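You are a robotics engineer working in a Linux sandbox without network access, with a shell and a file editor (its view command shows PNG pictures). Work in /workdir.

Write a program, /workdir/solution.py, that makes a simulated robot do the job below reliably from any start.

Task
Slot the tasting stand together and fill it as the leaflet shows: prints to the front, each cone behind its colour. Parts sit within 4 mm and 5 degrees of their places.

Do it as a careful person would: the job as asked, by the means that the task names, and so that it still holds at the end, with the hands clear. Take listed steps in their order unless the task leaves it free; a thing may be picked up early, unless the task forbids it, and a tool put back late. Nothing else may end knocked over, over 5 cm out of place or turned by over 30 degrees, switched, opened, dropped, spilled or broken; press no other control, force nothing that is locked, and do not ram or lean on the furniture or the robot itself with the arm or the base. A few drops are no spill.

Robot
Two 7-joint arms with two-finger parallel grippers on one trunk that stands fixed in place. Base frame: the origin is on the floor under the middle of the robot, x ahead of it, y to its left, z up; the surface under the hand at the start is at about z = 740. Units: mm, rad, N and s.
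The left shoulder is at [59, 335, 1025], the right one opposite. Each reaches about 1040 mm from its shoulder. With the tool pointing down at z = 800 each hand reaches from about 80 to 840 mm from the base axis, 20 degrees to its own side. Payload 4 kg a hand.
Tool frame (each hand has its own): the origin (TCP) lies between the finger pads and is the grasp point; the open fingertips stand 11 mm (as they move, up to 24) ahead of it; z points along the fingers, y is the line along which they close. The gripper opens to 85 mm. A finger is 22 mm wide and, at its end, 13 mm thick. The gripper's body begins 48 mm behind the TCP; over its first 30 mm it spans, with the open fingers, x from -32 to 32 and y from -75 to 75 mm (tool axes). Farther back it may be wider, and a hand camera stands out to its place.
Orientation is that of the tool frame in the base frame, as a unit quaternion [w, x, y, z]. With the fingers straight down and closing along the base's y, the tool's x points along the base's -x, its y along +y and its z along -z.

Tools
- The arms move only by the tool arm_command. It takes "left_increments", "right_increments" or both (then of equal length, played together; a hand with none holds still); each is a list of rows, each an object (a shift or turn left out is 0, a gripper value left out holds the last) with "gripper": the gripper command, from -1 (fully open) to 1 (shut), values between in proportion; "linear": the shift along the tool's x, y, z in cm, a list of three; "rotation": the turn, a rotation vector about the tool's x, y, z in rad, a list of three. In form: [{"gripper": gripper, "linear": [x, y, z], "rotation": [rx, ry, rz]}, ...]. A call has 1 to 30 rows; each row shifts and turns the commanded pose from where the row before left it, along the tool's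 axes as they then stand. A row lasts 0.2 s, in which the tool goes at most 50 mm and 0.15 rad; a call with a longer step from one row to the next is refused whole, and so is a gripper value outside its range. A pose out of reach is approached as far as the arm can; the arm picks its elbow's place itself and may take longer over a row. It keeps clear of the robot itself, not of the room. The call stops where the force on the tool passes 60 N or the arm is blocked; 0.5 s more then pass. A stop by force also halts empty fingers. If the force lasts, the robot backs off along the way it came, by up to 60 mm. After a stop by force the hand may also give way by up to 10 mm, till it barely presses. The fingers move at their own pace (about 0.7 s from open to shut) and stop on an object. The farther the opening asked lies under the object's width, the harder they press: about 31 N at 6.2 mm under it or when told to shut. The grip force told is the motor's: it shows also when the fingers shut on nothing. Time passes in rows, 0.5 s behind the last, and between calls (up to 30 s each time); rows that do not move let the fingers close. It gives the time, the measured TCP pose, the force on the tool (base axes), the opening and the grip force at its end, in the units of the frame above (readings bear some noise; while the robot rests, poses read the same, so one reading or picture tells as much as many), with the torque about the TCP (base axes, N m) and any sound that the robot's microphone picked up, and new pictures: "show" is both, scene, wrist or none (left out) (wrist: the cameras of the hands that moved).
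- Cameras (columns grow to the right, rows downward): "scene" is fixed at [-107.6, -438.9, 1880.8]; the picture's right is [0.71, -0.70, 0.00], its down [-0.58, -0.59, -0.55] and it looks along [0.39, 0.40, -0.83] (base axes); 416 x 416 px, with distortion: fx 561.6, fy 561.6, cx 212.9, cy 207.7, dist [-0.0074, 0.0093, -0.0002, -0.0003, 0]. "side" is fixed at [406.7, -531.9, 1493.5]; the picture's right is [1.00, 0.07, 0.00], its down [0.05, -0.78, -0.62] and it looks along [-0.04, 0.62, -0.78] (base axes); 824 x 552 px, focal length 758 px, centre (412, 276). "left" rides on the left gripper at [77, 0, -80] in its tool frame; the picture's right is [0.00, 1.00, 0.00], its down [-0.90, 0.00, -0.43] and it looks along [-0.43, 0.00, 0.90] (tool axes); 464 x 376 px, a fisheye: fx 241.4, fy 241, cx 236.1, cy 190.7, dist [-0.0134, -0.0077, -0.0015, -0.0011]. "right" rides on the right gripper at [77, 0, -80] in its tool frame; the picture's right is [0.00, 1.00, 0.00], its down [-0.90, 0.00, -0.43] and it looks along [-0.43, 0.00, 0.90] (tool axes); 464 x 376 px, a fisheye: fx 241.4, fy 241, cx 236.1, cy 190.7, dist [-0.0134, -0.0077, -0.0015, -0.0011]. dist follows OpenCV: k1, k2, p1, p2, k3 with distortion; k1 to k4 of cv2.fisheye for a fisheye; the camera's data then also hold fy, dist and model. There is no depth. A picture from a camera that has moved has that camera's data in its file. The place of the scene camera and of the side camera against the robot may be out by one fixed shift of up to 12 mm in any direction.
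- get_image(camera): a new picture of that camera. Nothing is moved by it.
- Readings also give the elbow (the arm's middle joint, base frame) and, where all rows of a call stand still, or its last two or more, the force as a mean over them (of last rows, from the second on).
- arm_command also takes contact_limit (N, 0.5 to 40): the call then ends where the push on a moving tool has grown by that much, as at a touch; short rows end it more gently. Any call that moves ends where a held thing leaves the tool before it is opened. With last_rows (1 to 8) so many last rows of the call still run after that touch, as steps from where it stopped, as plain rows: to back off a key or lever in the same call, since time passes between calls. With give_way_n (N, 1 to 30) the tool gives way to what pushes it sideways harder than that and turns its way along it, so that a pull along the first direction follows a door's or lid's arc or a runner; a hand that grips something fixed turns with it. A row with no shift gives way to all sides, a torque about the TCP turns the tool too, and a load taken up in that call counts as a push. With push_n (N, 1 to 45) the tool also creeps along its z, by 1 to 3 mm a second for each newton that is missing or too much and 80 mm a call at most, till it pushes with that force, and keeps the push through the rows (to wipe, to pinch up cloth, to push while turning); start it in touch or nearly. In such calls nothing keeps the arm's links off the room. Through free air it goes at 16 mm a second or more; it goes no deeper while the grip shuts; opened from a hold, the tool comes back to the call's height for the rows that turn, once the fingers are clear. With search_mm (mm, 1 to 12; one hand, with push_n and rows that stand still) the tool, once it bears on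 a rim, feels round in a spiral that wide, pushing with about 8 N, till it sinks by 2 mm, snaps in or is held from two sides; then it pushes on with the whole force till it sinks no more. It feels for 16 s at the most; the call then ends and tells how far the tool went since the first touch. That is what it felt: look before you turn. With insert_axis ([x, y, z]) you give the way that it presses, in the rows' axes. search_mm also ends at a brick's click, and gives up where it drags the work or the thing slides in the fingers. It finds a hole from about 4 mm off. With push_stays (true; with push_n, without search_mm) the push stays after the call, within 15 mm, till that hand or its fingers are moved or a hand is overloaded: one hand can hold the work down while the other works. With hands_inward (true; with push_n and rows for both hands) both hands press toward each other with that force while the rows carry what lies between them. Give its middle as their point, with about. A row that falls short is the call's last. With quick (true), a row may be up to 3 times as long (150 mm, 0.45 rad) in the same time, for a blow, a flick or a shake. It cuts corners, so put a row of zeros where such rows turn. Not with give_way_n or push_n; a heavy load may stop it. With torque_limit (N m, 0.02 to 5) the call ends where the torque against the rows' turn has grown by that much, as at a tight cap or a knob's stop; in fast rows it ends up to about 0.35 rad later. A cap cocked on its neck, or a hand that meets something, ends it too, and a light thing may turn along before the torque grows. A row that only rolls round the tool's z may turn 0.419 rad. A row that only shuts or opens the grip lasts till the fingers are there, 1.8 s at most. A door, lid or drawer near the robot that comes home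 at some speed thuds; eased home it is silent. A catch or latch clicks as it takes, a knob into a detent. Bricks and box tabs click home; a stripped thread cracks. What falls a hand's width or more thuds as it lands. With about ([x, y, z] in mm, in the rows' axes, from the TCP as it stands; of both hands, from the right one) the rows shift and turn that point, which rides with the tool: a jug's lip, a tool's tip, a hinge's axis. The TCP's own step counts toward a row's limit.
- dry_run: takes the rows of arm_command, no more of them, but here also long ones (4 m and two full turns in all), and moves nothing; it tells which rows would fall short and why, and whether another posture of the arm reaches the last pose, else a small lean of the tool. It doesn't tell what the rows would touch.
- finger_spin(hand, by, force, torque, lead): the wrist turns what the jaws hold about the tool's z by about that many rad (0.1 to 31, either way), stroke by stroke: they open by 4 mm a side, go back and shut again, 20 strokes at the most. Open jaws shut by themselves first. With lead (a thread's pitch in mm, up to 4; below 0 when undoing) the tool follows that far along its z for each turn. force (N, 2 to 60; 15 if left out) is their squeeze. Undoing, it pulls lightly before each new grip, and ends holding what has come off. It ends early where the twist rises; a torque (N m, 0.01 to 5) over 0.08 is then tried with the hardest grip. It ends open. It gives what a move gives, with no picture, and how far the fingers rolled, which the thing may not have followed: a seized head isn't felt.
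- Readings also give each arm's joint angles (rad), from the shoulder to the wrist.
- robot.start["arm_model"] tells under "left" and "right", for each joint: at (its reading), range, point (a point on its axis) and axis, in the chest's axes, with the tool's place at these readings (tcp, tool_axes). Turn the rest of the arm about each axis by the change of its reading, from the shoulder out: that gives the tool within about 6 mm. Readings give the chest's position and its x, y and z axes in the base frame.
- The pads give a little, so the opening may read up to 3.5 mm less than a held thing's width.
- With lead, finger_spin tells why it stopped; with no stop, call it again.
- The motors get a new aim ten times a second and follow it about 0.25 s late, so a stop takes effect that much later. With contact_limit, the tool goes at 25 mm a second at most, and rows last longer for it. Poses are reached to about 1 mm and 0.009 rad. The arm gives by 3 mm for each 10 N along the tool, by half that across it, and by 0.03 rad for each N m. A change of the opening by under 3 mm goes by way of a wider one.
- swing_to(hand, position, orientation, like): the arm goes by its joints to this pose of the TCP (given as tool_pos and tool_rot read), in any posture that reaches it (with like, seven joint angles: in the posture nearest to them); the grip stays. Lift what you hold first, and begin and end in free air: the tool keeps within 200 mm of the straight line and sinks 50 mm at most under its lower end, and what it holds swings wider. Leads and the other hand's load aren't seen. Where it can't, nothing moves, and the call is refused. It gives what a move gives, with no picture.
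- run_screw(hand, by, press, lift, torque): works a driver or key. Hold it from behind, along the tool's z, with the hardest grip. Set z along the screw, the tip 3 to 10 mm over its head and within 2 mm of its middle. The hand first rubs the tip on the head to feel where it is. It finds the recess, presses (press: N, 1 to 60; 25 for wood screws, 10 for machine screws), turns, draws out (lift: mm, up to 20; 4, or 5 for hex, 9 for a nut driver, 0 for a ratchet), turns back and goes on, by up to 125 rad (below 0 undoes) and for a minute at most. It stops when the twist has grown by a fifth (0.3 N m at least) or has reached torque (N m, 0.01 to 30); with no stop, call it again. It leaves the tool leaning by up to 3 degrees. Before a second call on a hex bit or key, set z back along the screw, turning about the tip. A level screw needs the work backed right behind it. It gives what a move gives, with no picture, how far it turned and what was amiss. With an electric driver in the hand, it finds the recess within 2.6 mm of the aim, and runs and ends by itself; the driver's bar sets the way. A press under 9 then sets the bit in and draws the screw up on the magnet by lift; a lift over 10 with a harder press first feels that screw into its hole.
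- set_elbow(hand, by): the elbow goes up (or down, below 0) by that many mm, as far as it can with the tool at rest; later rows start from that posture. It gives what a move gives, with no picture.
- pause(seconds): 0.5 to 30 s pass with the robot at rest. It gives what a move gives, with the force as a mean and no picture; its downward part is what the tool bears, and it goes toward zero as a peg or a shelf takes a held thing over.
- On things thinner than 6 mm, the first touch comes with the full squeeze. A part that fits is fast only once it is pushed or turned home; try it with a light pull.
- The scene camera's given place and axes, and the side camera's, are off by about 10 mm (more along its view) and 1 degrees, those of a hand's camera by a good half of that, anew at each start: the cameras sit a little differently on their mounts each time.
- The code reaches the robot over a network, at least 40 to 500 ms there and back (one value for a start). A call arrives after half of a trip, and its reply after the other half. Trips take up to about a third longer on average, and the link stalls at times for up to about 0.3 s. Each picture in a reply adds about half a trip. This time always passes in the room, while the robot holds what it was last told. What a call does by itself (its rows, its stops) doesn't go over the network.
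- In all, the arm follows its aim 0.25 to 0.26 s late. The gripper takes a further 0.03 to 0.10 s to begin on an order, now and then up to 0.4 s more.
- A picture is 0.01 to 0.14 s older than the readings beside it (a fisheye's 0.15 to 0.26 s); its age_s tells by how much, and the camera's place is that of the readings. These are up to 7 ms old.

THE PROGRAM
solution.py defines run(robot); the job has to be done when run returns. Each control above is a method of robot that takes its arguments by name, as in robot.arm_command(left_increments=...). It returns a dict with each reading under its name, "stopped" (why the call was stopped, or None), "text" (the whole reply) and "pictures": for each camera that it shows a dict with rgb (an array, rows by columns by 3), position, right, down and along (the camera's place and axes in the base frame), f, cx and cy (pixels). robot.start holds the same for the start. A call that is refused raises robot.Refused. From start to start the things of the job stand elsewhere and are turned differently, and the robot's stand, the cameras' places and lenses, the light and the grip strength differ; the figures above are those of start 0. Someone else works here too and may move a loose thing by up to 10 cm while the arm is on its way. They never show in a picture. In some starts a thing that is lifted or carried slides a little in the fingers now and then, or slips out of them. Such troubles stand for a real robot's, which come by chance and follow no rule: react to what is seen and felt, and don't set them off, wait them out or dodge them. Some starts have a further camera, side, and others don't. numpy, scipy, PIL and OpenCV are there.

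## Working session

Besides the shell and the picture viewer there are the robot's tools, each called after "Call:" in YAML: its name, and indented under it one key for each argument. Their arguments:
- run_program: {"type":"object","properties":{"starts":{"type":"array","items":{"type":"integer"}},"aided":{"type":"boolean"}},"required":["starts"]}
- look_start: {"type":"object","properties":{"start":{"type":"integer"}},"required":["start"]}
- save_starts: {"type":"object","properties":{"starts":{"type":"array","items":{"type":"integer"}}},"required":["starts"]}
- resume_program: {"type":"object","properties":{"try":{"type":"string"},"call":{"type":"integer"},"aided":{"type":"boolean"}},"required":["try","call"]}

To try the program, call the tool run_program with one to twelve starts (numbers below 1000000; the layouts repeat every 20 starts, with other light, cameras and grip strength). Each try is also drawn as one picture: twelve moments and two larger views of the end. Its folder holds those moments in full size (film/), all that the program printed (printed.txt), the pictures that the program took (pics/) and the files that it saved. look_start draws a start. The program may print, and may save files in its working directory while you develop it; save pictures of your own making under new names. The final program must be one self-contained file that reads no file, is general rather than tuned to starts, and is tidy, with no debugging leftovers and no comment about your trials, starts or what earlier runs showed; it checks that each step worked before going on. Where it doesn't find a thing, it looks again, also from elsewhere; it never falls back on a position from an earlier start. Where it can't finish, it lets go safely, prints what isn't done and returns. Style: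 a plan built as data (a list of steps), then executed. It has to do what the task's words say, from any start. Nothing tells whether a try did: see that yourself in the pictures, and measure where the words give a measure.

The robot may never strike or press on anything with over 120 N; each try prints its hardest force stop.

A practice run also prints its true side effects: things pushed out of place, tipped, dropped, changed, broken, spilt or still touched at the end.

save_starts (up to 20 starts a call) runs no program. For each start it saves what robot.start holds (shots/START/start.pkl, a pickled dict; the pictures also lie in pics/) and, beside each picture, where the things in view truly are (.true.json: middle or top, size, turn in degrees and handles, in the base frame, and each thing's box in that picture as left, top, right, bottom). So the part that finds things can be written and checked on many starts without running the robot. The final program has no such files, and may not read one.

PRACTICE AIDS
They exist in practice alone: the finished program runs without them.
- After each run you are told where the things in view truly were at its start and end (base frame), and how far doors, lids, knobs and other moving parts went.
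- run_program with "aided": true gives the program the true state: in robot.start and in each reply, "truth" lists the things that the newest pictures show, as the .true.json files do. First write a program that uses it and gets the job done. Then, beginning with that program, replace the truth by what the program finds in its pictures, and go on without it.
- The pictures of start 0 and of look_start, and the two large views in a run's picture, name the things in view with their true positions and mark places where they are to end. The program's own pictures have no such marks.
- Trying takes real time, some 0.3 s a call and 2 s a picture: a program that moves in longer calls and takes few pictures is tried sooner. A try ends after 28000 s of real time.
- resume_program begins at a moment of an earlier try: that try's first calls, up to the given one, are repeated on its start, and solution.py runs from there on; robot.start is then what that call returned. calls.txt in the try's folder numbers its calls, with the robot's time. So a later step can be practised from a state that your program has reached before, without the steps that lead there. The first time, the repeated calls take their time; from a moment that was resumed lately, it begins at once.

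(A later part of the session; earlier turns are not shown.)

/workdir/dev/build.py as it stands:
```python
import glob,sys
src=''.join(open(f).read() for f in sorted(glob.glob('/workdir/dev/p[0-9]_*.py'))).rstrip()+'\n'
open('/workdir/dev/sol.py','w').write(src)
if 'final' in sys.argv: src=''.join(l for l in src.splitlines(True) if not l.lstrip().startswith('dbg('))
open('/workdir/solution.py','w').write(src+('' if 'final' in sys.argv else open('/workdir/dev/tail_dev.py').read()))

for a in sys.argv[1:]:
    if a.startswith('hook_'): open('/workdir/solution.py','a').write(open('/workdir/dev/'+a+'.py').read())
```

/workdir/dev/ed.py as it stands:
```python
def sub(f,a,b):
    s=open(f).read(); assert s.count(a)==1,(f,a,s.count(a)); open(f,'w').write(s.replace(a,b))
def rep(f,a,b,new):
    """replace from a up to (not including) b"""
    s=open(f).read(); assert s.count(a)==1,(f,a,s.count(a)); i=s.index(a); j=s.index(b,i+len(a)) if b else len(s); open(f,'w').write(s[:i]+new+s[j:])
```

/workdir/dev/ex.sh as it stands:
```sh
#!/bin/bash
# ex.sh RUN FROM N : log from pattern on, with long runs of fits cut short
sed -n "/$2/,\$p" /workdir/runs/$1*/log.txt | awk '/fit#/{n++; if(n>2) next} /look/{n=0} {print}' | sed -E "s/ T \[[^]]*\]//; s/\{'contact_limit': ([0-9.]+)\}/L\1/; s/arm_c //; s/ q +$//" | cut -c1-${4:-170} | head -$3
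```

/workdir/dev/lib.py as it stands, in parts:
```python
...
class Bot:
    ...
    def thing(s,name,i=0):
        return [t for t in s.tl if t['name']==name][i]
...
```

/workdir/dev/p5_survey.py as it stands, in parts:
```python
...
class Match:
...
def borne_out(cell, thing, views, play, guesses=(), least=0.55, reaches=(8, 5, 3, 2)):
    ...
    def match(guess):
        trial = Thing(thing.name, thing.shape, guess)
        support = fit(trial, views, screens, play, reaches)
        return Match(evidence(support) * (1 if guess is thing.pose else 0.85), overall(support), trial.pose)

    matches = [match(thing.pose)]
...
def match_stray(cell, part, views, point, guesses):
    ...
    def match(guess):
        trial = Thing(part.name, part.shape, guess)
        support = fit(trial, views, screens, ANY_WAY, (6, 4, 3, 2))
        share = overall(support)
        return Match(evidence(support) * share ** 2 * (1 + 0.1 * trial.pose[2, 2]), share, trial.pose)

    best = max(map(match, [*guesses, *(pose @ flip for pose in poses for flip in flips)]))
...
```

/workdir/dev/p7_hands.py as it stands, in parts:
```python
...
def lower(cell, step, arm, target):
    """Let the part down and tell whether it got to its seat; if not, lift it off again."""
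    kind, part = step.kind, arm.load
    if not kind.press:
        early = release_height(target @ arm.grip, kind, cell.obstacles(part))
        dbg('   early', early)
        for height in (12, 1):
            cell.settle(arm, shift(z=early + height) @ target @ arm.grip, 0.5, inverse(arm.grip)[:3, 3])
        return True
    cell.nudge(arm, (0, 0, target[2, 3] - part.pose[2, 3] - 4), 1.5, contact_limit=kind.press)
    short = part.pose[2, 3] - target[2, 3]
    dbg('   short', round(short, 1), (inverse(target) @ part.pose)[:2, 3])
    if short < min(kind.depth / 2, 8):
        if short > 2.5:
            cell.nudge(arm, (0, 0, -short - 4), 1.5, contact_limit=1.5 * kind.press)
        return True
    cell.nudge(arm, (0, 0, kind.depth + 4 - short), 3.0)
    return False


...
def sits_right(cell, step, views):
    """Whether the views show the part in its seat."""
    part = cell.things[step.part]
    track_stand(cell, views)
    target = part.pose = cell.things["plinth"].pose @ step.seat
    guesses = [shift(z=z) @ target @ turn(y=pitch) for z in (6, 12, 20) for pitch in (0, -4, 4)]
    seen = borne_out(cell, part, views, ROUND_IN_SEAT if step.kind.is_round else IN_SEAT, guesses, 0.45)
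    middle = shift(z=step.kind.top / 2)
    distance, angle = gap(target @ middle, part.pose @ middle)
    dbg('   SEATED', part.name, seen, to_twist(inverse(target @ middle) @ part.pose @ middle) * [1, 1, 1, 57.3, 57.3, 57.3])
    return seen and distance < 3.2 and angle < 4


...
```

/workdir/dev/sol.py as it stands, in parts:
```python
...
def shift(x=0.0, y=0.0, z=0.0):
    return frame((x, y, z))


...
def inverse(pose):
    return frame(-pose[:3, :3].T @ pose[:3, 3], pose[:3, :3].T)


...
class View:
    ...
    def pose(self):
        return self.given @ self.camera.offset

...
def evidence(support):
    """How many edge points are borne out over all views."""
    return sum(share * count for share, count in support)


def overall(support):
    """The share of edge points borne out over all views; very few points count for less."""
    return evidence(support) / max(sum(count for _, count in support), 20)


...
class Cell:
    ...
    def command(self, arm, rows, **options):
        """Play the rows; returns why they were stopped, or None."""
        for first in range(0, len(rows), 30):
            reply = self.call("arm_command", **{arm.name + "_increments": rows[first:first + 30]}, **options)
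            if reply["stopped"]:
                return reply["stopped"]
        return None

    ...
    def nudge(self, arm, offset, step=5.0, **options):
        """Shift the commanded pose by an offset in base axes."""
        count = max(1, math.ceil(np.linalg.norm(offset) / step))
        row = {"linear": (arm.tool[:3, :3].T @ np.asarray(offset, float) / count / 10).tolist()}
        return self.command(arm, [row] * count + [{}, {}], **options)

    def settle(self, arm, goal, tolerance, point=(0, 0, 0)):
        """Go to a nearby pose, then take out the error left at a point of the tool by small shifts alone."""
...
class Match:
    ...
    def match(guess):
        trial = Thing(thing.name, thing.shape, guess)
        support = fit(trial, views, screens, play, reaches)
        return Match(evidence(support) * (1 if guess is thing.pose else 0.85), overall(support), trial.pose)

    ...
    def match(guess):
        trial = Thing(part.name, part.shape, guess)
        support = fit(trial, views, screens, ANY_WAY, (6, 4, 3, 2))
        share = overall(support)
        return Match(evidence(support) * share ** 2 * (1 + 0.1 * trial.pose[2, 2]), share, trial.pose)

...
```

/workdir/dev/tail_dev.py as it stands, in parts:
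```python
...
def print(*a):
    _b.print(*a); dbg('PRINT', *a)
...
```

```bash
cd /workdir; python3 - <<'E'
import glob,re
for f in sorted(glob.glob('runs/01[56]_*/log.txt')+glob.glob('runs/02[012]_*/log.txt')):
    G=[];key=None;stray=False
    for l in open(f):
        if l.startswith('STRAY'): stray=True
        if l.startswith(('FOUND','#')): stray=False
        m=re.match(r'  fit#(\d+) (.*?) (\[[0-9, ]+\]) (\[.*?\]) d .*\] ((?:[0-9.]+/\d+ ?)+)$',l)
        if not m or stray: key=None; continue
        s=[tuple(map(float,x.split('/'))) for x in m[5].split()]; e=sum(a*b for a,b in s); o=e/max(20,sum(b for a,b in s))
        if (m[2],m[3])!=key: key=(m[2],m[3]); G.append((key,[]))
        G[-1][1].append((e,o,m[4],m[1]))
    for key,F in G:
        if len(F)<3 or key[0]=='plinth': continue
        ok=[(i,x) for i,x in enumerate(F) if x[1]>=0.45]
        if not ok: continue
        a=max(ok,key=lambda p:p[1][0]*(0.85 if p[0] else 1))[1]; b=max(ok,key=lambda p:p[1][0]*p[1][1]**2*(0.85 if p[0] else 1))[1]
        P=lambda x:[float(v) for v in re.findall(r'-?[\d.]+',x[2])[:3]]
        d=max(abs(u-v) for u,v in zip(P(a),P(b)))
        if d>1.5: print(f[5:-8],*key,'old %.0f %.2f'%a[:2],a[2],'new %.0f %.2f'%b[:2],b[2])
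E
```

```text
015_start28 front side board [17, 18] old 112 0.76 [419.8 -150.4 768.1|180.0 t0.1] new 120 0.82 [416.5 -150.3 766.6|179.9 t2.0]
015_start32 yellow cone [74, 75] old 80 0.65 [535.9 -81.3 849.0|-26.4 t0.2] new 86 0.70 [537.8 -82.6 849.3|-26.4 t1.5]
015_start34 red cone [58, 59] old 64 0.61 [473.0 60.7 775.6|176.8 t0.5] new 72 0.70 [473.1 60.1 777.4|176.8 t0.2]
015_start38 yellow cone [72, 73] old 95 0.77 [436.0 7.6 848.6|-173.6 t0.3] new 102 0.82 [434.4 7.6 848.2|-173.6 t1.0]
015_start38 toothpick pot [86, 87] old 42 0.53 [532.7 90.0 788.9|171.4 t1.7] new 48 0.61 [531.1 90.2 789.2|171.4 t3.7]
016_start1203 yellow cone [70, 71] old 103 0.77 [595.0 -33.0 871.1|-160.9 t0.4] new 108 0.81 [596.8 -32.7 870.9|-160.9 t1.5]
016_start140 toothpick pot [90, 91] old 41 0.62 [336.5 -77.1 766.3|-1.3 t1.5] new 46 0.68 [332.7 -77.2 763.9|-1.4 t5.2]
016_start140 toothpick pot [92, 93] old 41 0.60 [335.3 -77.8 766.8|-1.9 t0.2] new 48 0.68 [331.6 -77.6 764.5|-1.9 t6.6]
016_start140 front side board [96, 97] old 90 0.78 [418.0 -124.7 749.3|-1.3 t0.1] new 104 0.80 [419.5 -125.3 750.9|-1.7 t2.0]
016_start20 label rail [42] old 41 0.49 [405.2 316.8 745.8|-74.8 t9.3] new 33 0.54 [399.5 310.9 745.9|-74.8 t10.5]
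016_start20 label rail [56] old 40 0.47 [402.5 326.2 746.1|-74.8 t9.3] new 38 0.56 [399.0 316.4 746.4|-74.8 t9.4]
016_start25 rear side board [92, 93] old 66 0.62 [593.8 105.5 768.5|2.5 t3.2] new 54 0.75 [593.9 104.4 748.2|2.2 t0.1]
016_start30 toothpick pot [92, 93] old 90 0.67 [460.9 -185.6 769.9|-88.1 t4.1] new 87 0.82 [461.4 -184.2 750.7|-88.1 t4.1]
016_start300011 red cone [54, 55] old 66 0.61 [468.2 -141.6 874.2|-124.4 t0.3] new 71 0.65 [467.1 -143.4 874.2|-124.5 t1.8]
016_start37 toothpick pot [90, 91] old 34 0.62 [393.7 -78.1 766.2|1.6 t0.1] new 39 0.65 [390.4 -78.2 765.5|1.6 t4.2]
016_start5516 cone shelf [100, 101] old 101 0.66 [603.3 -4.6 841.8|-32.5 t0.9] new 111 0.68 [602.7 -4.6 843.4|-32.2 t1.4]
016_start77419 toothpick pot [94, 95] old 80 0.76 [472.5 -90.1 750.3|-89.6 t0.6] new 86 0.82 [472.8 -87.7 751.2|-89.6 t3.3]
020_start2 front side board [141, 142] old 112 0.59 [426.3 -155.5 768.1|1.8 t0.7] new 84 0.76 [425.6 -154.2 749.9|2.0 t0.2]
020_start2 rear side board [141, 142] old 72 0.54 [416.3 76.9 768.4|2.1 t2.8] new 59 0.70 [416.7 75.3 748.1|1.8 t0.5]
020_start2 toothpick pot [141, 142] old 48 0.78 [340.2 -112.8 748.1|-87.9 t0.4] new 54 0.80 [340.1 -111.0 752.7|-87.9 t1.5]
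020_start4 sign board [61] old 81 0.79 [566.8 262.1 746.2|-91.8 t0.3] new 86 0.88 [566.6 268.8 746.2|-91.7 t0.1]
020_start4 toothpick pot [118, 119] old 46 0.51 [428.7 -135.1 766.7|-7.4 t1.1] new 54 0.67 [428.7 -138.5 767.2|-9.8 t4.4]
020_start4 toothpick pot [120, 121] old 44 0.48 [429.1 -136.6 767.4|-7.4 t0.1] new 50 0.59 [433.7 -137.8 768.4|-7.3 t5.5]
020_start5 front side board [139, 140] old 101 0.57 [604.5 -126.4 766.4|2.2 t1.7] new 85 0.70 [603.2 -125.5 749.9|2.6 t0.2]
020_start5 toothpick pot [139, 140] old 59 0.59 [516.9 -83.9 767.8|-87.6 t4.1] new 58 0.75 [517.2 -84.5 754.5|-87.6 t3.4]
020_start9 sign board [71, 72] old 149 0.71 [495.5 67.3 799.8|-14.9 t1.3] new 145 0.88 [495.8 70.0 799.8|-14.9 t0.2]
021_start16 rear side board [142, 143] old 103 0.70 [505.0 55.5 751.7|58.3 t0.5] new 99 0.74 [506.1 58.1 750.9|58.6 t2.5]
021_start18 rear side board [137, 138] old 73 0.48 [454.0 148.7 767.8|171.6 t3.5] new 59 0.64 [456.5 146.5 748.2|171.7 t0.8]
022_start40 rear side board [39, 40] old 77 0.60 [424.5 104.8 749.4|-1.4 t0.5] new 83 0.68 [419.7 104.8 749.4|-1.4 t0.9]
022_start40 rear side board [41, 42] old 75 0.59 [424.6 104.8 749.3|-1.4 t0.4] new 76 0.64 [419.8 104.8 749.3|-1.5 t0.9]
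022_start40 toothpick pot [92, 93] old 57 0.58 [335.3 -79.4 768.1|-91.4 t5.2] new 55 0.72 [335.5 -78.2 754.7|-91.4 t3.5]
022_start41 toothpick pot [96, 97] old 91 0.67 [492.4 -106.1 767.5|-83.7 t0.5] new 89 0.82 [493.2 -108.1 752.1|-83.7 t2.2]
022_start43 toothpick pot [88, 89] old 56 0.77 [519.2 -136.0 767.6|-175.8 t1.3] new 63 0.83 [519.2 -129.5 766.2|-173.8 t8.0]
022_start45 red cone [60, 61] old 52 0.52 [596.2 57.4 851.4|-164.4 t7.2] new 43 0.76 [592.3 71.2 849.3|-162.2 t1.0]
022_start45 toothpick pot [96, 97] old 52 0.75 [517.3 -85.1 748.3|-87.3 t1.0] new 59 0.77 [517.5 -84.6 754.0|-87.3 t3.6]
022_start46 front side board [92, 93] old 75 0.59 [416.6 -80.7 769.2|-5.4 t1.4] new 59 0.73 [413.1 -79.5 748.8|-5.5 t0.4]
022_start47 front side board [39, 40] old 49 0.63 [531.8 -104.1 748.7|-2.1 t0.3] new 57 0.71 [527.0 -103.8 748.9|-2.1 t1.1]
022_start48 yellow cone [76, 77] old 56 0.68 [420.3 -10.4 776.4|-90.2 t0.2] new 62 0.73 [418.9 -8.9 778.5|-90.2 t0.3]
022_start48 toothpick pot [116, 117] old 53 0.64 [335.1 -106.2 766.8|179.9 t0.8] new 56 0.71 [335.2 -111.7 768.2|177.9 t7.4]
022_start48 toothpick pot [154, 155] old 55 0.64 [334.6 -106.7 766.4|179.8 t0.8] new 54 0.78 [339.3 -105.8 758.0|179.8 t7.9]
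022_start48 toothpick pot [158, 159] old 68 0.64 [336.1 -105.8 751.2|-90.1 t0.8] new 78 0.69 [335.8 -106.7 758.9|-90.1 t0.8]
022_start48 toothpick pot [160, 161, 162, 163] old 151 0.71 [337.0 -106.0 749.5|-90.1 t0.3] new 161 0.76 [336.7 -108.2 750.2|-90.1 t2.3]
022_start50 red cone [56, 57] old 86 0.80 [540.8 -36.6 848.2|-178.0 t0.1] new 98 0.89 [540.0 -36.6 846.4|-178.0 t0.2]
022_start50 red cone [60, 61] old 83 0.77 [540.9 -36.0 849.1|-178.0 t0.1] new 95 0.87 [540.0 -36.0 847.3|-178.0 t0.3]
022_start50 toothpick pot [92, 93] old 48 0.60 [460.5 -189.0 768.7|1.8 t0.6] new 52 0.65 [457.0 -189.9 767.4|1.8 t4.7]
022_start51 rear side board [29, 30] old 145 0.69 [308.4 -31.6 767.9|-123.9 t0.5] new 153 0.73 [308.8 -31.0 769.9|-123.8 t0.3]
022_start51 red cone [62, 63] old 71 0.70 [470.4 -139.1 848.8|-124.2 t0.3] new 78 0.78 [471.3 -138.9 847.2|-124.1 t0.9]
022_start51 cone shelf [98, 99] old 88 0.51 [435.7 -110.6 860.9|146.7 t3.9] new 70 0.82 [405.0 -93.4 844.0|145.7 t1.8]
022_start51 cone shelf [98, 99, 100, 101] old 167 0.70 [405.5 -94.5 839.7|146.0 t0.4] new 190 0.72 [406.5 -94.8 844.2|145.9 t1.0]
```

```bash
cd /workdir; dev/ex.sh 022_start45 "^look 58" 40 170 | grep -v "^#.* [rl] [23] " | cut -c1-150
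```

```text
look 58 right [592.4 69.4 948.8|17.1 t17.0]
look 59 left [528.6 186.5 1003.9|119.8 t40.2]
  fit#163 plinth [58, 59] [578.8 -11.4 740.0|-87.2 t0.0] d [ 0.2  0.3 -0.   0.   0.   0.1] 0.98/47 0.91/115
  fit#164 red cone [58, 59] [593.6 67.4 847.1|-162.6 t1.1] d [-0.6  1.4 -1.2  0.9  0.3  0. ] 0.73/15 0.56/43
   off [-0.34 11.3  -0.58  6.56  0.75 -2.53]
#206 565s r 4 L6 [593.4, 69.6, 950.5] F [-0.1, -0.6, -0.7] w 45.3 22.3
look 60 right [593.5 70.0 951.0|17.9 t14.9]
look 61 left [528.5 186.4 1003.9|119.8 t40.2]
  fit#183 plinth [60, 61] [578.8 -11.6 740.0|-87.3 t0.0] d [ 0.1 -0.  -0.   0.   0.  -0. ] 0.92/50 0.90/115
  fit#184 red cone [60, 61] [592.3 71.2 849.3|-162.2 t1.0] d [ 0.9 -2.4 -0.  -1.1 -0.5 -0. ] 0.71/14 0.77/43
   off [ 0.83 11.66  2.97  7.15 -0.81 -2.06]
#209 571s r 4 L6 [593.8, 68.1, 948.3] F [-0.9, 0.7, 0.3] w 45.3 22.5
   early 0.0
#210 575s r 10 L6 [592.1, 68.5, 887.7] F [0.8, -0.3, -0.4] w 45.3 22.2 q [0.4, 0.8, -0.5, 1.3, 0.5, 0.8, -0.6] 
#211 576s r 4 L6 [593.5, 68.1, 877.7] F [1.6, -0.4, 2.8] w 45.3 23.1
#213 580s r 4  [593.2, 68.4, 877.3] F [0.5, 0.3, 0.6] w 55.9 0.1
#214 582s r 11 L10 [592.2, 68.8, 915.4] F [-0.2, -0.1, -0.1] w 55.9 0.0 q [0.4, 0.8, -0.5, 1.2, 0.4, 0.9, -0.6] 
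look 62 right [592.2 68.9 915.3|18.4 t16.9]
look 63 left [528.5 186.4 1003.9|119.8 t40.2]
  fit#203 plinth [62, 63] [578.8 -11.3 740.0|-87.3 t0.0] d [-0.3  0.  -0.   0.   0.   0. ] 0.89/54 0.92/115
  fit#204 red cone [62, 63] [594.0 69.1 775.1|-87.3 t0.9] d [-0.   0.6 -0.4  0.4  0.8  0. ] 0.81/36 0.58/45
   SEATED red cone True [ 0.68  0.23 -0.36  0.37  0.82  0.  ]
STEP green cone
   choice right 0.6 [ 0.  0. -1.] 48.0
#217 590s r 15  [640.8, -285.2, 919.3] F [-0.3, -0.3, 0.1] w 55.9 0.0 q [-0.1, 0.8, -0.4, 1.2, 0.3, 1.3, -0.4] 
look 64 right [640.6 -285.1 920.0|-5.6 t0.5]
  fit#214 green cone [64] [642.9 -285.1 755.5|174.4 t0.1] d [-0.4 -0.3 -0.   0.1  0.1  0. ] 0.83/54
#219 593s r 5 L6 [643.6, -284.7, 898.6] F [0.3, 0.8, 0.4] w 55.9 0.0
look 65 right [643.3 -284.8 898.8|-6.1 t0.4]
  fit#215 green cone [65] [643.1 -285.2 755.9|174.4 t0.1] d [-0.1  0.1  0.4 -0.1  0.1  0. ] 0.91/54
#222 597s r 5 L6 [642.1, -286.6, 880.6] F [0.4, 0.0, -0.2] w 55.9 0.1
```

```bash
cd /workdir/dev; python3 - <<'E'
from ed import *
sub('p5_survey.py','''        return Match(evidence(support) * (1 if guess is thing.pose else 0.85), overall(support), trial.pose)
''','''        share = overall(support)
        return Match(evidence(support) * share * (1 if guess is thing.pose else 0.72), share, trial.pose)
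''')
rep('p7_hands.py','''        for height in (12, 1):''','''    short = part.pose[2, 3]''','''        cell.settle(arm, shift(z=early + 12) @ target @ arm.grip, 0.5, inverse(arm.grip)[:3, 3])
        cell.nudge(arm, (0, 0, -11), 2.0, contact_limit=4)
        return True
    cell.nudge(arm, (0, 0, target[2, 3] - part.pose[2, 3] - 4), 1.5, contact_limit=kind.press)
    if kind.is_round and part.pose[2, 3] - target[2, 3] > kind.depth / 2:
        cell.command(arm, [{}] * 3, push_n=8, search_mm=4, insert_axis=(-arm.tool[2, :3]).tolist())
''')
sub('p7_hands.py','return seen and distance < 3.2 and angle < 4','return seen and distance < (5 if step.kind.is_round else 3.2) and angle < 4')
E
sed -n '/^def lower/,/^def let_go/p' p7_hands.py; python3 build.py
```

```text
def lower(cell, step, arm, target):
    """Let the part down and tell whether it got to its seat; if not, lift it off again."""
    kind, part = step.kind, arm.load
    if not kind.press:
        early = release_height(target @ arm.grip, kind, cell.obstacles(part))
        dbg('   early', early)
        cell.settle(arm, shift(z=early + 12) @ target @ arm.grip, 0.5, inverse(arm.grip)[:3, 3])
        cell.nudge(arm, (0, 0, -11), 2.0, contact_limit=4)
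        return True
    cell.nudge(arm, (0, 0, target[2, 3] - part.pose[2, 3] - 4), 1.5, contact_limit=kind.press)
    if kind.is_round and part.pose[2, 3] - target[2, 3] > kind.depth / 2:
        cell.command(arm, [{}] * 3, push_n=8, search_mm=4, insert_axis=(-arm.tool[2, :3]).tolist())
    short = part.pose[2, 3] - target[2, 3]
    dbg('   short', round(short, 1), (inverse(target) @ part.pose)[:2, 3])
    if short < min(kind.depth / 2, 8):
        if short > 2.5:
            cell.nudge(arm, (0, 0, -short - 4), 1.5, contact_limit=1.5 * kind.press)
        return True
    cell.nudge(arm, (0, 0, kind.depth + 4 - short), 3.0)
    return False


def let_go(cell, arm):
```

Call:
run_program:
  starts: [52,53,54,55,56,57,58,59,20,482,300011,48]

```text
start 52: the program ran to its end; ended at 902 s after 330 calls; force stops 0; side effects: none; picture: runs/025_start52/film.png
truly, at the start (base frame, mm): stand plinth middle [519.0, -109.0, 752.0], turned -86.0 degrees; side board middle [487.0, 196.0, 795.0], turned -87.0 degrees; side board middle [529.0, 198.0, 795.0], turned -87.0 degrees; label rail middle [445.0, 195.0, 771.0], turned -87.0 degrees; sign board middle [571.0, 200.0, 813.0], turned -87.0 degrees; cone shelf middle [361.0, 199.0, 757.0], turned -97.0 degrees; red sample cone middle [487.0, -346.0, 806.0], turned -88.0 degrees; yellow sample cone middle [335.0, -351.0, 806.0], turned -88.0 degrees; green sample cone middle [563.0, -344.0, 806.0], turned -88.0 degrees; blue sample cone middle [411.0, -348.0, 806.0], turned -88.0 degrees; toothpick pot middle [385.0, -99.0, 769.0], turned -21.0 degrees; cone carrier middle [449.0, -347.0, 782.0], turned -88.0 degrees; burnt heating bar middle [336.0, -545.0, 756.0], turned -90.0 degrees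; card rest middle [336.0, -545.0, 746.0], turned -90.0 degrees; press arm middle [516.0, -695.0, 827.0], turned -90.0 degrees; cloth cover middle [516.0, -710.0, 798.0], turned -90.0 degrees
truly, at the end (base frame, mm): stand plinth middle [520.0, -108.0, 752.0], turned -87.0 degrees; side board middle [544.0, -222.0, 798.0], turned -177.0 degrees; side board middle [532.0, 7.0, 798.0], turned -177.0 degrees; label rail middle [488.0, -110.0, 824.0], turned -87.0 degrees; sign board middle [588.0, -105.0, 866.0], turned -87.0 degrees; cone shelf middle [538.0, -107.0, 842.0], turned 93.0 degrees; red sample cone middle [533.0, -27.0, 826.0], turned -42.0 degrees; yellow sample cone middle [537.0, -80.0, 825.0], turned 85.0 degrees; green sample cone middle [539.0, -133.0, 826.0], turned 33.0 degrees; blue sample cone middle [542.0, -186.0, 826.0], turned 19.0 degrees; toothpick pot middle [458.0, -181.0, 777.0], turned 29.0 degrees; red snack pot middle [330.0, 623.0, 765.0], turned -87.0 degrees; burnt heating bar middle [336.0, -545.0, 756.0], turned -90.0 degrees; press arm middle [516.0, -695.0, 827.0], turned -90.0 degrees; pink snack pot middle [330.0, 510.0, 765.0], turned -88.0 degrees; card rest middle [336.0, -545.0, 746.0], turned -90.0 degrees
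The stand is built and filled.

start 53: the program ran to its end; ended at 1019 s after 417 calls; force stops 0; side effects: none; picture: runs/025_start53/film.png
truly, at the start (base frame, mm): stand plinth middle [553.0, -5.0, 752.0], turned -90.0 degrees; side board middle [562.0, 300.0, 795.0], turned -88.0 degrees; side board middle [604.0, 301.0, 795.0], turned -88.0 degrees; label rail middle [520.0, 299.0, 771.0], turned -88.0 degrees; sign board middle [646.0, 302.0, 813.0], turned -88.0 degrees; cone shelf middle [368.0, 283.0, 757.0], turned -83.0 degrees; red sample cone middle [542.0, -275.0, 806.0], turned -84.0 degrees; yellow sample cone middle [391.0, -291.0, 806.0], turned -84.0 degrees; green sample cone middle [618.0, -266.0, 806.0], turned -84.0 degrees; blue sample cone middle [467.0, -283.0, 806.0], turned -84.0 degrees; toothpick pot middle [353.0, 22.0, 769.0], turned 137.0 degrees; board rest middle [583.0, 300.0, 752.0], turned -88.0 degrees; cone carrier middle [504.0, -279.0, 782.0], turned -84.0 degrees; shelf rest middle [368.0, 283.0, 747.0], turned -83.0 degrees; leaflet middle [786.0, -2.0, 873.0], turned -89.0 degrees; seed jar middle [421.0, 500.0, 763.0], turned -90.0 degrees
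truly, at the end (base frame, mm): stand plinth middle [553.0, -5.0, 752.0], turned -90.0 degrees; side board middle [571.0, -120.0, 798.0], turned 180.0 degrees; side board middle [571.0, 110.0, 798.0], turned 180.0 degrees; label rail middle [521.0, -5.0, 824.0], turned -90.0 degrees; sign board middle [621.0, -5.0, 866.0], turned -90.0 degrees; cone shelf middle [572.0, -5.0, 842.0], turned 90.0 degrees; red sample cone middle [572.0, 75.0, 826.0], turned 21.0 degrees; yellow sample cone middle [572.0, 22.0, 826.0], turned 45.0 degrees; green sample cone middle [571.0, -31.0, 826.0], turned 30.0 degrees; blue sample cone middle [571.0, -85.0, 826.0], turned 15.0 degrees; toothpick pot middle [487.0, -75.0, 777.0], turned -89.0 degrees; pink snack pot middle [380.0, 610.0, 765.0], turned -88.0 degrees; red snack pot middle [380.0, 723.0, 765.0], turned -87.0 degrees; red scrap tray middle [389.0, -725.0, 751.0], turned -90.0 degrees; seed jar middle [421.0, 500.0, 763.0], turned -90.0 degrees; press arm middle [566.0, -595.0, 827.0], turned -90.0 degrees
The stand is built and filled.

start 54: the program ran to its end; ended at 1031 s after 332 calls; force stops 0; side effects: none; picture: runs/025_start54/film.png
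truly, at the start (base frame, mm): stand plinth middle [450.0, -17.0, 752.0], turned -93.0 degrees; side board middle [453.0, 283.0, 795.0], turned -101.0 degrees; side board middle [494.0, 276.0, 795.0], turned -101.0 degrees; label rail middle [411.0, 291.0, 771.0], turned -101.0 degrees; sign board middle [535.0, 268.0, 813.0], turned -101.0 degrees; cone shelf middle [270.0, 205.0, 757.0], turned -96.0 degrees; red sample cone middle [466.0, -249.0, 806.0], turned -79.0 degrees; yellow sample cone middle [317.0, -277.0, 806.0], turned -79.0 degrees; green sample cone middle [540.0, -234.0, 806.0], turned -79.0 degrees; blue sample cone middle [391.0, -263.0, 806.0], turned -79.0 degrees; toothpick pot middle [287.0, 8.0, 769.0], turned -93.0 degrees; board rest middle [473.0, 280.0, 752.0], turned -101.0 degrees; cone carrier middle [429.0, -256.0, 782.0], turned -79.0 degrees; shelf rest middle [270.0, 205.0, 747.0], turned -96.0 degrees; cover knob middle [506.0, 500.0, 753.0], turned 90.0 degrees; jar lid middle [421.0, 500.0, 746.0], turned 90.0 degrees
truly, at the end (base frame, mm): stand plinth middle [450.0, -16.0, 752.0], turned -93.0 degrees; side board middle [463.0, -133.0, 798.0], turned -3.0 degrees; side board middle [475.0, 97.0, 798.0], turned -3.0 degrees; label rail middle [419.0, -15.0, 824.0], turned -93.0 degrees; sign board middle [519.0, -20.0, 866.0], turned -93.0 degrees; cone shelf middle [469.0, -17.0, 842.0], turned -93.0 degrees; red sample cone middle [473.0, 62.0, 826.0], turned -63.0 degrees; yellow sample cone middle [471.0, 9.0, 826.0], turned 57.0 degrees; green sample cone middle [467.0, -44.0, 826.0], turned 27.0 degrees; blue sample cone middle [465.0, -97.0, 826.0], turned 12.0 degrees; toothpick pot middle [381.0, -82.0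, 777.0], turned 37.0 degrees; press arm middle [466.0, -595.0, 827.0], turned -90.0 degrees; cloth cover middle [466.0, -610.0, 798.0], turned -90.0 degrees; teal snack pot middle [393.0, 610.0, 765.0], turned -94.0 degrees; red scrap tray middle [289.0, -725.0, 751.0], turned -90.0 degrees; seed jar middle [321.0, 500.0, 763.0], turned -90.0 degrees
The stand is built and filled.

start 55: the program ran to its end; ended at 881 s after 334 calls; force stops 0; side effects: none; picture: runs/025_start55/film.png
truly, at the start (base frame, mm): stand plinth middle [463.0, -10.0, 752.0], turned -88.0 degrees; side board middle [419.0, 277.0, 795.0], turned -91.0 degrees; side board middle [461.0, 277.0, 795.0], turned -91.0 degrees; label rail middle [377.0, 278.0, 771.0], turned -91.0 degrees; sign board middle [503.0, 276.0, 813.0], turned -91.0 degrees; cone shelf middle [300.0, 295.0, 757.0], turned -86.0 degrees; red sample cone middle [444.0, -228.0, 806.0], turned -77.0 degrees; yellow sample cone middle [296.0, -261.0, 806.0], turned -77.0 degrees; green sample cone middle [519.0, -211.0, 806.0], turned -77.0 degrees; blue sample cone middle [370.0, -245.0, 806.0], turned -77.0 degrees; toothpick pot middle [310.0, 0.0, 769.0], turned 57.0 degrees; board rest middle [440.0, 277.0, 752.0], turned -91.0 degrees; cone carrier middle [407.0, -236.0, 782.0], turned -77.0 degrees; cover knob middle [506.0, 500.0, 753.0], turned 90.0 degrees; shelf rest middle [300.0, 295.0, 747.0], turned -86.0 degrees; jar lid middle [421.0, 500.0, 746.0], turned 90.0 degrees
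truly, at the end (base frame, mm): stand plinth middle [464.0, -10.0, 752.0], turned -88.0 degrees; side board middle [487.0, -124.0, 798.0], turned -178.0 degrees; side board middle [478.0, 106.0, 798.0], turned -178.0 degrees; label rail middle [433.0, -11.0, 824.0], turned -88.0 degrees; sign board middle [532.0, -7.0, 866.0], turned -88.0 degrees; cone shelf middle [482.0, -8.0, 842.0], turned -88.0 degrees; red sample cone middle [479.0, 71.0, 826.0], turned -43.0 degrees; yellow sample cone middle [481.0, 17.0, 826.0], turned 64.0 degrees; green sample cone middle [483.0, -35.0, 825.0], turned 38.0 degrees; blue sample cone middle [485.0, -87.0, 825.0], turned 40.0 degrees; toothpick pot middle [401.0, -83.0, 777.0], turned 58.0 degrees; press arm middle [466.0, -595.0, 827.0], turned -90.0 degrees; pink snack pot middle [280.0, 610.0, 765.0], turned -88.0 degrees; cloth cover middle [466.0, -610.0, 798.0], turned -90.0 degrees; red snack pot middle [280.0, 722.0, 765.0], turned -87.0 degrees; teal snack pot middle [393.0, 609.0, 765.0], turned -94.0 degrees
The stand is built and filled.

start 56: the program ran to its end; ended at 867 s after 348 calls; force stops 0; side effects: none; picture: runs/025_start56/film.png
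truly, at the start (base frame, mm): stand plinth middle [594.0, -20.0, 752.0], turned -32.0 degrees; side board middle [613.0, 311.0, 795.0], turned -81.0 degrees; side board middle [654.0, 318.0, 795.0], turned -81.0 degrees; label rail middle [571.0, 304.0, 771.0], turned -81.0 degrees; sign board middle [696.0, 325.0, 813.0], turned -81.0 degrees; cone shelf middle [473.0, 292.0, 757.0], turned -89.0 degrees; red sample cone middle [625.0, -245.0, 806.0], turned -90.0 degrees; yellow sample cone middle [473.0, -245.0, 806.0], turned -90.0 degrees; green sample cone middle [701.0, -245.0, 806.0], turned -90.0 degrees; blue sample cone middle [549.0, -245.0, 806.0], turned -90.0 degrees; toothpick pot middle [445.0, -342.0, 769.0], turned -176.0 degrees; cone carrier middle [587.0, -245.0, 782.0], turned -90.0 degrees; shelf rest middle [473.0, 292.0, 747.0], turned -89.0 degrees; burnt heating bar middle [486.0, -445.0, 756.0], turned -90.0 degrees; board rest middle [634.0, 315.0, 752.0], turned -81.0 degrees; card rest middle [486.0, -445.0, 746.0], turned -90.0 degrees
truly, at the end (base frame, mm): stand plinth middle [593.0, -20.0, 752.0], turned -32.0 degrees; side board middle [700.0, -65.0, 798.0], turned -122.0 degrees; side board middle [505.0, 57.0, 798.0], turned 58.0 degrees; label rail middle [577.0, -46.0, 824.0], turned -32.0 degrees; sign board middle [630.0, 39.0, 866.0], turned -32.0 degrees; cone shelf middle [602.0, -4.0, 842.0], turned -32.0 degrees; red sample cone middle [535.0, 38.0, 826.0], turned 13.0 degrees; yellow sample cone middle [580.0, 11.0, 826.0], turned 74.0 degrees; green sample cone middle [625.0, -17.0, 826.0], turned 2.0 degrees; blue sample cone middle [670.0, -45.0, 825.0], turned 50.0 degrees; toothpick pot middle [617.0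, -112.0, 777.0], turned -24.0 degrees; pink snack pot middle [480.0, 610.0, 765.0], turned -88.0 degrees; red snack pot middle [480.0, 723.0, 765.0], turned -87.0 degrees; red scrap tray middle [489.0, -725.0, 751.0], turned -90.0 degrees; seed jar middle [521.0, 500.0, 763.0], turned -90.0 degrees; blue snack pot middle [480.0, 834.0, 765.0], turned -94.0 degrees
The stand is built and filled.

start 57: the program ran to its end; ended at 936 s after 341 calls; force stops 0; side effects: none; picture: runs/025_start57/film.png
truly, at the start (base frame, mm): stand plinth middle [458.0, -7.0, 752.0], turned -89.0 degrees; side board middle [418.0, 290.0, 795.0], turned -93.0 degrees; side board middle [460.0, 288.0, 795.0], turned -93.0 degrees; label rail middle [376.0, 293.0, 771.0], turned -93.0 degrees; sign board middle [502.0, 286.0, 813.0], turned -93.0 degrees; cone shelf middle [260.0, 257.0, 757.0], turned -97.0 degrees; red sample cone middle [412.0, -252.0, 806.0], turned -107.0 degrees; yellow sample cone middle [266.0, -208.0, 806.0], turned -107.0 degrees; green sample cone middle [484.0, -275.0, 806.0], turned -107.0 degrees; blue sample cone middle [339.0, -230.0, 806.0], turned -107.0 degrees; toothpick pot middle [328.0, 75.0, 769.0], turned -49.0 degrees; cone carrier middle [375.0, -241.0, 782.0], turned -107.0 degrees; leaflet middle [676.0, -28.0, 873.0], turned -89.0 degrees; board rest middle [439.0, 289.0, 752.0], turned -93.0 degrees; thumb nut middle [466.0, -494.0, 803.0], turned -90.0 degrees; shelf rest middle [260.0, 257.0, 747.0], turned -97.0 degrees
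truly, at the end (base frame, mm): stand plinth middle [459.0, -7.0, 752.0], turned -89.0 degrees; side board middle [479.0, -122.0, 798.0], turned 1.0 degrees; side board middle [474.0, 108.0, 798.0], turned -179.0 degrees; label rail middle [427.0, -8.0, 824.0], turned -89.0 degrees; sign board middle [527.0, -5.0, 866.0], turned -89.0 degrees; cone shelf middle [477.0, -7.0, 842.0], turned -89.0 degrees; red sample cone middle [475.0, 72.0, 826.0], turned -104.0 degrees; yellow sample cone middle [476.0, 19.0, 826.0], turned -89.0 degrees; green sample cone middle [477.0, -34.0, 826.0], turned -88.0 degrees; blue sample cone middle [478.0, -87.0, 826.0], turned 16.0 degrees; toothpick pot middle [394.0, -78.0, 777.0], turned -93.0 degrees; press arm middle [466.0, -595.0, 827.0], turned -90.0 degrees; pink snack pot middle [280.0, 610.0, 765.0], turned -88.0 degrees; cloth cover middle [466.0, -610.0, 798.0], turned -90.0 degrees; red snack pot middle [280.0, 722.0, 765.0], turned -87.0 degrees; teal snack pot middle [393.0, 609.0, 765.0], turned -94.0 degrees
The stand is built and filled.

start 58: the program ran to its end; ended at 1154 s after 407 calls; force stops 0; side effects: none; picture: runs/025_start58/film.png
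truly, at the start (base frame, mm): stand plinth middle [458.0, 31.0, 752.0], turned 81.0 degrees; side board middle [456.0, 350.0, 795.0], turned -98.0 degrees; side board middle [498.0, 344.0, 795.0], turned -98.0 degrees; label rail middle [415.0, 356.0, 771.0], turned -98.0 degrees; sign board middle [540.0, 338.0, 813.0], turned -98.0 degrees; cone shelf middle [296.0, 331.0, 757.0], turned -105.0 degrees; red sample cone middle [411.0, -200.0, 806.0], turned -94.0 degrees; yellow sample cone middle [259.0, -189.0, 806.0], turned -94.0 degrees; green sample cone middle [486.0, -205.0, 806.0], turned -94.0 degrees; blue sample cone middle [335.0, -195.0, 806.0], turned -94.0 degrees; toothpick pot middle [240.0, 34.0, 769.0], turned 78.0 degrees; cone carrier middle [373.0, -197.0, 782.0], turned -94.0 degrees; board rest middle [477.0, 347.0, 752.0], turned -98.0 degrees; shelf rest middle [296.0, 331.0, 747.0], turned -105.0 degrees; leaflet middle [694.0, -3.0, 873.0], turned -90.0 degrees; burnt heating bar middle [286.0, -395.0, 756.0], turned -90.0 degrees
truly, at the end (base frame, mm): stand plinth middle [457.0, 31.0, 752.0], turned 82.0 degrees; side board middle [423.0, -80.0, 798.0], turned 172.0 degrees; side board middle [456.0, 147.0, 798.0], turned 172.0 degrees; label rail middle [488.0, 26.0, 824.0], turned 82.0 degrees; sign board middle [389.0, 40.0, 866.0], turned 82.0 degrees; cone shelf middle [440.0, 33.0, 842.0], turned -98.0 degrees; red sample cone middle [428.0, -45.0, 826.0], turned 66.0 degrees; yellow sample cone middle [436.0, 7.0, 826.0], turned -115.0 degrees; green sample cone middle [443.0, 59.0, 826.0], turned -98.0 degrees; blue sample cone middle [450.0, 112.0, 826.0], turned -85.0 degrees; toothpick pot middle [532.0, 90.0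, 777.0], turned 75.0 degrees; press arm middle [466.0, -545.0, 827.0], turned -90.0 degrees; seed jar middle [322.0, 549.0, 763.0], turned -90.0 degrees; red scrap tray middle [289.0, -675.0, 751.0], turned -90.0 degrees; teal snack pot middle [393.0, 659.0, 765.0], turned -94.0 degrees; cloth cover middle [466.0, -560.0, 798.0], turned -90.0 degrees
The stand is built and filled.

start 59: the program ran to its end; ended at 993 s after 352 calls; force stops 0; side effects: none; picture: runs/025_start59/film.png
truly, at the start (base frame, mm): stand plinth middle [537.0, -20.0, 752.0], turned -90.0 degrees; side board middle [534.0, 323.0, 795.0], turned -90.0 degrees; side board middle [576.0, 323.0, 795.0], turned -90.0 degrees; label rail middle [492.0, 323.0, 771.0], turned -90.0 degrees; sign board middle [618.0, 323.0, 813.0], turned -90.0 degrees; cone shelf middle [362.0, 298.0, 757.0], turned -95.0 degrees; red sample cone middle [523.0, -271.0, 806.0], turned -92.0 degrees; yellow sample cone middle [371.0, -264.0, 806.0], turned -92.0 degrees; green sample cone middle [599.0, -274.0, 806.0], turned -92.0 degrees; blue sample cone middle [447.0, -268.0, 806.0], turned -92.0 degrees; toothpick pot middle [653.0, -192.0, 769.0], turned -179.0 degrees; board rest middle [555.0, 323.0, 752.0], turned -90.0 degrees; cone carrier middle [485.0, -269.0, 782.0], turned -92.0 degrees; shelf rest middle [362.0, 298.0, 747.0], turned -95.0 degrees; leaflet middle [796.0, -26.0, 873.0], turned -90.0 degrees; burnt heating bar middle [386.0, -445.0, 756.0], turned -90.0 degrees
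truly, at the end (base frame, mm): stand plinth middle [538.0, -20.0, 752.0], turned -90.0 degrees; side board middle [557.0, -135.0, 798.0], turned -180.0 degrees; side board middle [556.0, 95.0, 798.0], turned -180.0 degrees; label rail middle [506.0, -20.0, 824.0], turned -90.0 degrees; sign board middle [606.0, -20.0, 866.0], turned -90.0 degrees; cone shelf middle [557.0, -21.0, 842.0], turned -90.0 degrees; red sample cone middle [556.0, 59.0, 825.0], turned -112.0 degrees; yellow sample cone middle [557.0, 6.0, 826.0], turned 16.0 degrees; green sample cone middle [556.0, -48.0, 826.0], turned -90.0 degrees; blue sample cone middle [557.0, -101.0, 826.0], turned -105.0 degrees; toothpick pot middle [471.0, -91.0, 777.0], turned 123.0 degrees; pink snack pot middle [380.0, 610.0, 765.0], turned -88.0 degrees; red snack pot middle [380.0, 722.0, 765.0], turned -87.0 degrees; red scrap tray middle [389.0, -725.0, 751.0], turned -90.0 degrees; seed jar middle [421.0, 500.0, 763.0], turned -90.0 degrees; press arm middle [566.0, -595.0, 827.0], turned -90.0 degrees
The stand is built and filled.

start 20: the program ran to its end; ended at 905 s after 344 calls; force stops 0; side effects: none; picture: runs/025_start20/film.png
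truly, at the start (base frame, mm): stand plinth middle [402.0, -10.0, 752.0], turned -92.0 degrees; side board middle [447.0, 304.0, 795.0], turned -75.0 degrees; side board middle [487.0, 315.0, 795.0], turned -75.0 degrees; label rail middle [406.0, 293.0, 771.0], turned -75.0 degrees; sign board middle [528.0, 326.0, 813.0], turned -75.0 degrees; cone shelf middle [261.0, 316.0, 757.0], turned -86.0 degrees; red sample cone middle [451.0, -218.0, 806.0], turned -83.0 degrees; yellow sample cone middle [300.0, -237.0, 806.0], turned -83.0 degrees; green sample cone middle [526.0, -209.0, 806.0], turned -83.0 degrees; blue sample cone middle [375.0, -228.0, 806.0], turned -83.0 degrees; toothpick pot middle [529.0, -5.0, 769.0], turned -116.0 degrees; cone carrier middle [413.0, -223.0, 782.0], turned -83.0 degrees; leaflet middle [697.0, -15.0, 873.0], turned -92.0 degrees; board rest middle [467.0, 309.0, 752.0], turned -75.0 degrees; shelf rest middle [261.0, 316.0, 747.0], turned -86.0 degrees; cover knob middle [506.0, 500.0, 753.0], turned 90.0 degrees
truly, at the end (base frame, mm): stand plinth middle [402.0, -10.0, 752.0], turned -92.0 degrees; side board middle [418.0, -125.0, 798.0], turned 178.0 degrees; side board middle [424.0, 105.0, 798.0], turned 178.0 degrees; label rail middle [371.0, -9.0, 824.0], turned -92.0 degrees; sign board middle [471.0, -12.0, 866.0], turned -91.0 degrees; cone shelf middle [421.0, -10.0, 842.0], turned -91.0 degrees; red sample cone middle [422.0, 70.0, 826.0], turned -47.0 degrees; yellow sample cone middle [422.0, 17.0, 826.0], turned 44.0 degrees; green sample cone middle [420.0, -37.0, 826.0], turned 13.0 degrees; blue sample cone middle [419.0, -89.0, 826.0], turned -1.0 degrees; toothpick pot middle [334.0, -78.0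, 777.0], turned 48.0 degrees; press arm middle [466.0, -595.0, 827.0], turned -90.0 degrees; pink snack pot middle [280.0, 610.0, 765.0], turned -88.0 degrees; cloth cover middle [466.0, -610.0, 798.0], turned -90.0 degrees; red snack pot middle [280.0, 722.0, 765.0], turned -87.0 degrees; teal snack pot middle [393.0, 609.0, 765.0], turned -94.0 degrees
The stand is built and filled.

start 482: the program ran to its end; ended at 1080 s after 403 calls; force stops 0; side effects: none; picture: runs/025_start482/film.png
truly, at the start (base frame, mm): stand plinth middle [403.0, -38.0, 752.0], turned -88.0 degrees; side board middle [416.0, 313.0, 795.0], turned -101.0 degrees; side board middle [458.0, 305.0, 795.0], turned -101.0 degrees; label rail middle [375.0, 320.0, 771.0], turned -101.0 degrees; sign board middle [499.0, 297.0, 813.0], turned -101.0 degrees; cone shelf middle [256.0, 296.0, 757.0], turned -89.0 degrees; red sample cone middle [439.0, -255.0, 806.0], turned -94.0 degrees; yellow sample cone middle [288.0, -244.0, 806.0], turned -94.0 degrees; green sample cone middle [515.0, -261.0, 806.0], turned -94.0 degrees; blue sample cone middle [364.0, -250.0, 806.0], turned -94.0 degrees; toothpick pot middle [274.0, -112.0, 769.0], turned 26.0 degrees; cone carrier middle [402.0, -253.0, 782.0], turned -94.0 degrees; board rest middle [437.0, 309.0, 752.0], turned -101.0 degrees; shelf rest middle [256.0, 296.0, 747.0], turned -89.0 degrees; leaflet middle [679.0, -125.0, 873.0], turned -86.0 degrees; burnt heating bar middle [286.0, -445.0, 756.0], turned -90.0 degrees
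truly, at the end (base frame, mm): stand plinth middle [403.0, -38.0, 752.0], turned -88.0 degrees; side board middle [426.0, -153.0, 798.0], turned 2.0 degrees; side board middle [416.0, 77.0, 798.0], turned -178.0 degrees; label rail middle [371.0, -39.0, 824.0], turned -88.0 degrees; sign board middle [471.0, -36.0, 866.0], turned -88.0 degrees; cone shelf middle [421.0, -38.0, 842.0], turned -88.0 degrees; red sample cone middle [418.0, 41.0, 826.0], turned -87.0 degrees; yellow sample cone middle [420.0, -12.0, 826.0], turned 33.0 degrees; green sample cone middle [422.0, -65.0, 826.0], turned -88.0 degrees; blue sample cone middle [424.0, -119.0, 826.0], turned -28.0 degrees; toothpick pot middle [340.0, -111.0, 777.0], turned 119.0 degrees; press arm middle [466.0, -595.0, 827.0], turned -90.0 degrees; pink snack pot middle [280.0, 610.0, 765.0], turned -88.0 degrees; cloth cover middle [466.0, -610.0, 798.0], turned -90.0 degrees; teal snack pot middle [393.0, 610.0, 765.0], turned -94.0 degrees; red scrap tray middle [289.0, -725.0, 751.0], turned -90.0 degrees
The stand is built and filled.

start 300011: the program ran to its end; ended at 985 s after 348 calls; force stops 0; side effects: none; picture: runs/025_start300011/film.png
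truly, at the start (base frame, mm): stand plinth middle [414.0, -80.0, 752.0], turned 146.0 degrees; side board middle [437.0, 246.0, 795.0], turned -100.0 degrees; side board middle [478.0, 239.0, 795.0], turned -100.0 degrees; label rail middle [395.0, 253.0, 771.0], turned -100.0 degrees; sign board middle [520.0, 232.0, 813.0], turned -100.0 degrees; cone shelf middle [271.0, 249.0, 757.0], turned -86.0 degrees; red sample cone middle [439.0, -285.0, 806.0], turned -90.0 degrees; yellow sample cone middle [287.0, -285.0, 806.0], turned -90.0 degrees; green sample cone middle [515.0, -285.0, 806.0], turned -90.0 degrees; blue sample cone middle [363.0, -285.0, 806.0], turned -90.0 degrees; toothpick pot middle [399.0, -414.0, 769.0], turned -33.0 degrees; cone carrier middle [401.0, -285.0, 782.0], turned -90.0 degrees; press arm middle [466.0, -645.0, 827.0], turned -90.0 degrees; board rest middle [458.0, 243.0, 752.0], turned -100.0 degrees; cloth cover middle [466.0, -660.0, 798.0], turned -90.0 degrees; grey press body middle [462.0, -640.0, 789.0], turned -90.0 degrees
truly, at the end (base frame, mm): stand plinth middle [414.0, -80.0, 752.0], turned 146.0 degrees; side board middle [499.0, -159.0, 798.0], turned -124.0 degrees; side board middle [308.0, -30.0, 798.0], turned 56.0 degrees; label rail middle [432.0, -53.0, 824.0], turned 146.0 degrees; sign board middle [376.0, -136.0, 866.0], turned 146.0 degrees; cone shelf middle [404.0, -94.0, 842.0], turned 146.0 degrees; red sample cone middle [469.0, -139.0, 826.0], turned 9.0 degrees; yellow sample cone middle [426.0, -109.0, 826.0], turned 42.0 degrees; green sample cone middle [382.0, -80.0, 826.0], turned 86.0 degrees; blue sample cone middle [339.0, -50.0, 826.0], turned 41.0 degrees; toothpick pot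 middle [393.0, 14.0, 777.0], turned 113.0 degrees; press arm middle [466.0, -645.0, 827.0], turned -90.0 degrees; red snack pot middle [280.0, 673.0, 765.0], turned -87.0 degrees; cloth cover middle [466.0, -660.0, 798.0], turned -90.0 degrees; pink snack pot middle [280.0, 560.0, 765.0], turned -88.0 degrees; teal snack pot middle [393.0, 560.0, 765.0], turned -94.0 degrees
The stand is built and filled.

start 48: the program ran to its end; ended at 1072 s after 356 calls; force stops 0; side effects: none; picture: runs/025_start48/film.png
truly, at the start (base frame, mm): stand plinth middle [401.0, -36.0, 752.0], turned -90.0 degrees; side board middle [452.0, 291.0, 795.0], turned -75.0 degrees; side board middle [493.0, 302.0, 795.0], turned -75.0 degrees; label rail middle [412.0, 280.0, 771.0], turned -75.0 degrees; sign board middle [533.0, 313.0, 813.0], turned -75.0 degrees; cone shelf middle [275.0, 291.0, 757.0], turned -80.0 degrees; red sample cone middle [439.0, -235.0, 806.0], turned -90.0 degrees; yellow sample cone middle [287.0, -235.0, 806.0], turned -90.0 degrees; green sample cone middle [515.0, -235.0, 806.0], turned -90.0 degrees; blue sample cone middle [363.0, -235.0, 806.0], turned -90.0 degrees; toothpick pot middle [453.0, -327.0, 769.0], turned -130.0 degrees; cone carrier middle [401.0, -235.0, 782.0], turned -90.0 degrees; board rest middle [473.0, 297.0, 752.0], turned -75.0 degrees; leaflet middle [695.0, -20.0, 873.0], turned -90.0 degrees; burnt heating bar middle [286.0, -445.0, 756.0], turned -90.0 degrees; card rest middle [286.0, -445.0, 746.0], turned -90.0 degrees
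truly, at the end (base frame, mm): stand plinth middle [401.0, -36.0, 752.0], turned -90.0 degrees; side board middle [419.0, -151.0, 798.0], turned 0.0 degrees; side board middle [420.0, 79.0, 798.0], turned 180.0 degrees; label rail middle [369.0, -36.0, 824.0], turned -90.0 degrees; sign board middle [469.0, -37.0, 866.0], turned -90.0 degrees; cone shelf middle [419.0, -36.0, 842.0], turned -90.0 degrees; red sample cone middle [419.0, 43.0, 826.0], turned -45.0 degrees; yellow sample cone middle [419.0, -9.0, 826.0], turned 29.0 degrees; green sample cone middle [419.0, -63.0, 826.0], turned 15.0 degrees; blue sample cone middle [418.0, -116.0, 826.0], turned 16.0 degrees; toothpick pot middle [335.0, -106.0, 777.0], turned -39.0 degrees; press arm middle [466.0, -595.0, 827.0], turned -90.0 degrees; pink snack pot middle [280.0, 610.0, 765.0], turned -88.0 degrees; cloth cover middle [466.0, -610.0, 798.0], turned -90.0 degrees; red snack pot middle [280.0, 723.0, 765.0], turned -87.0 degrees; teal snack pot middle [393.0, 610.0, 765.0], turned -94.0 degrees
The stand is built and filled.
```

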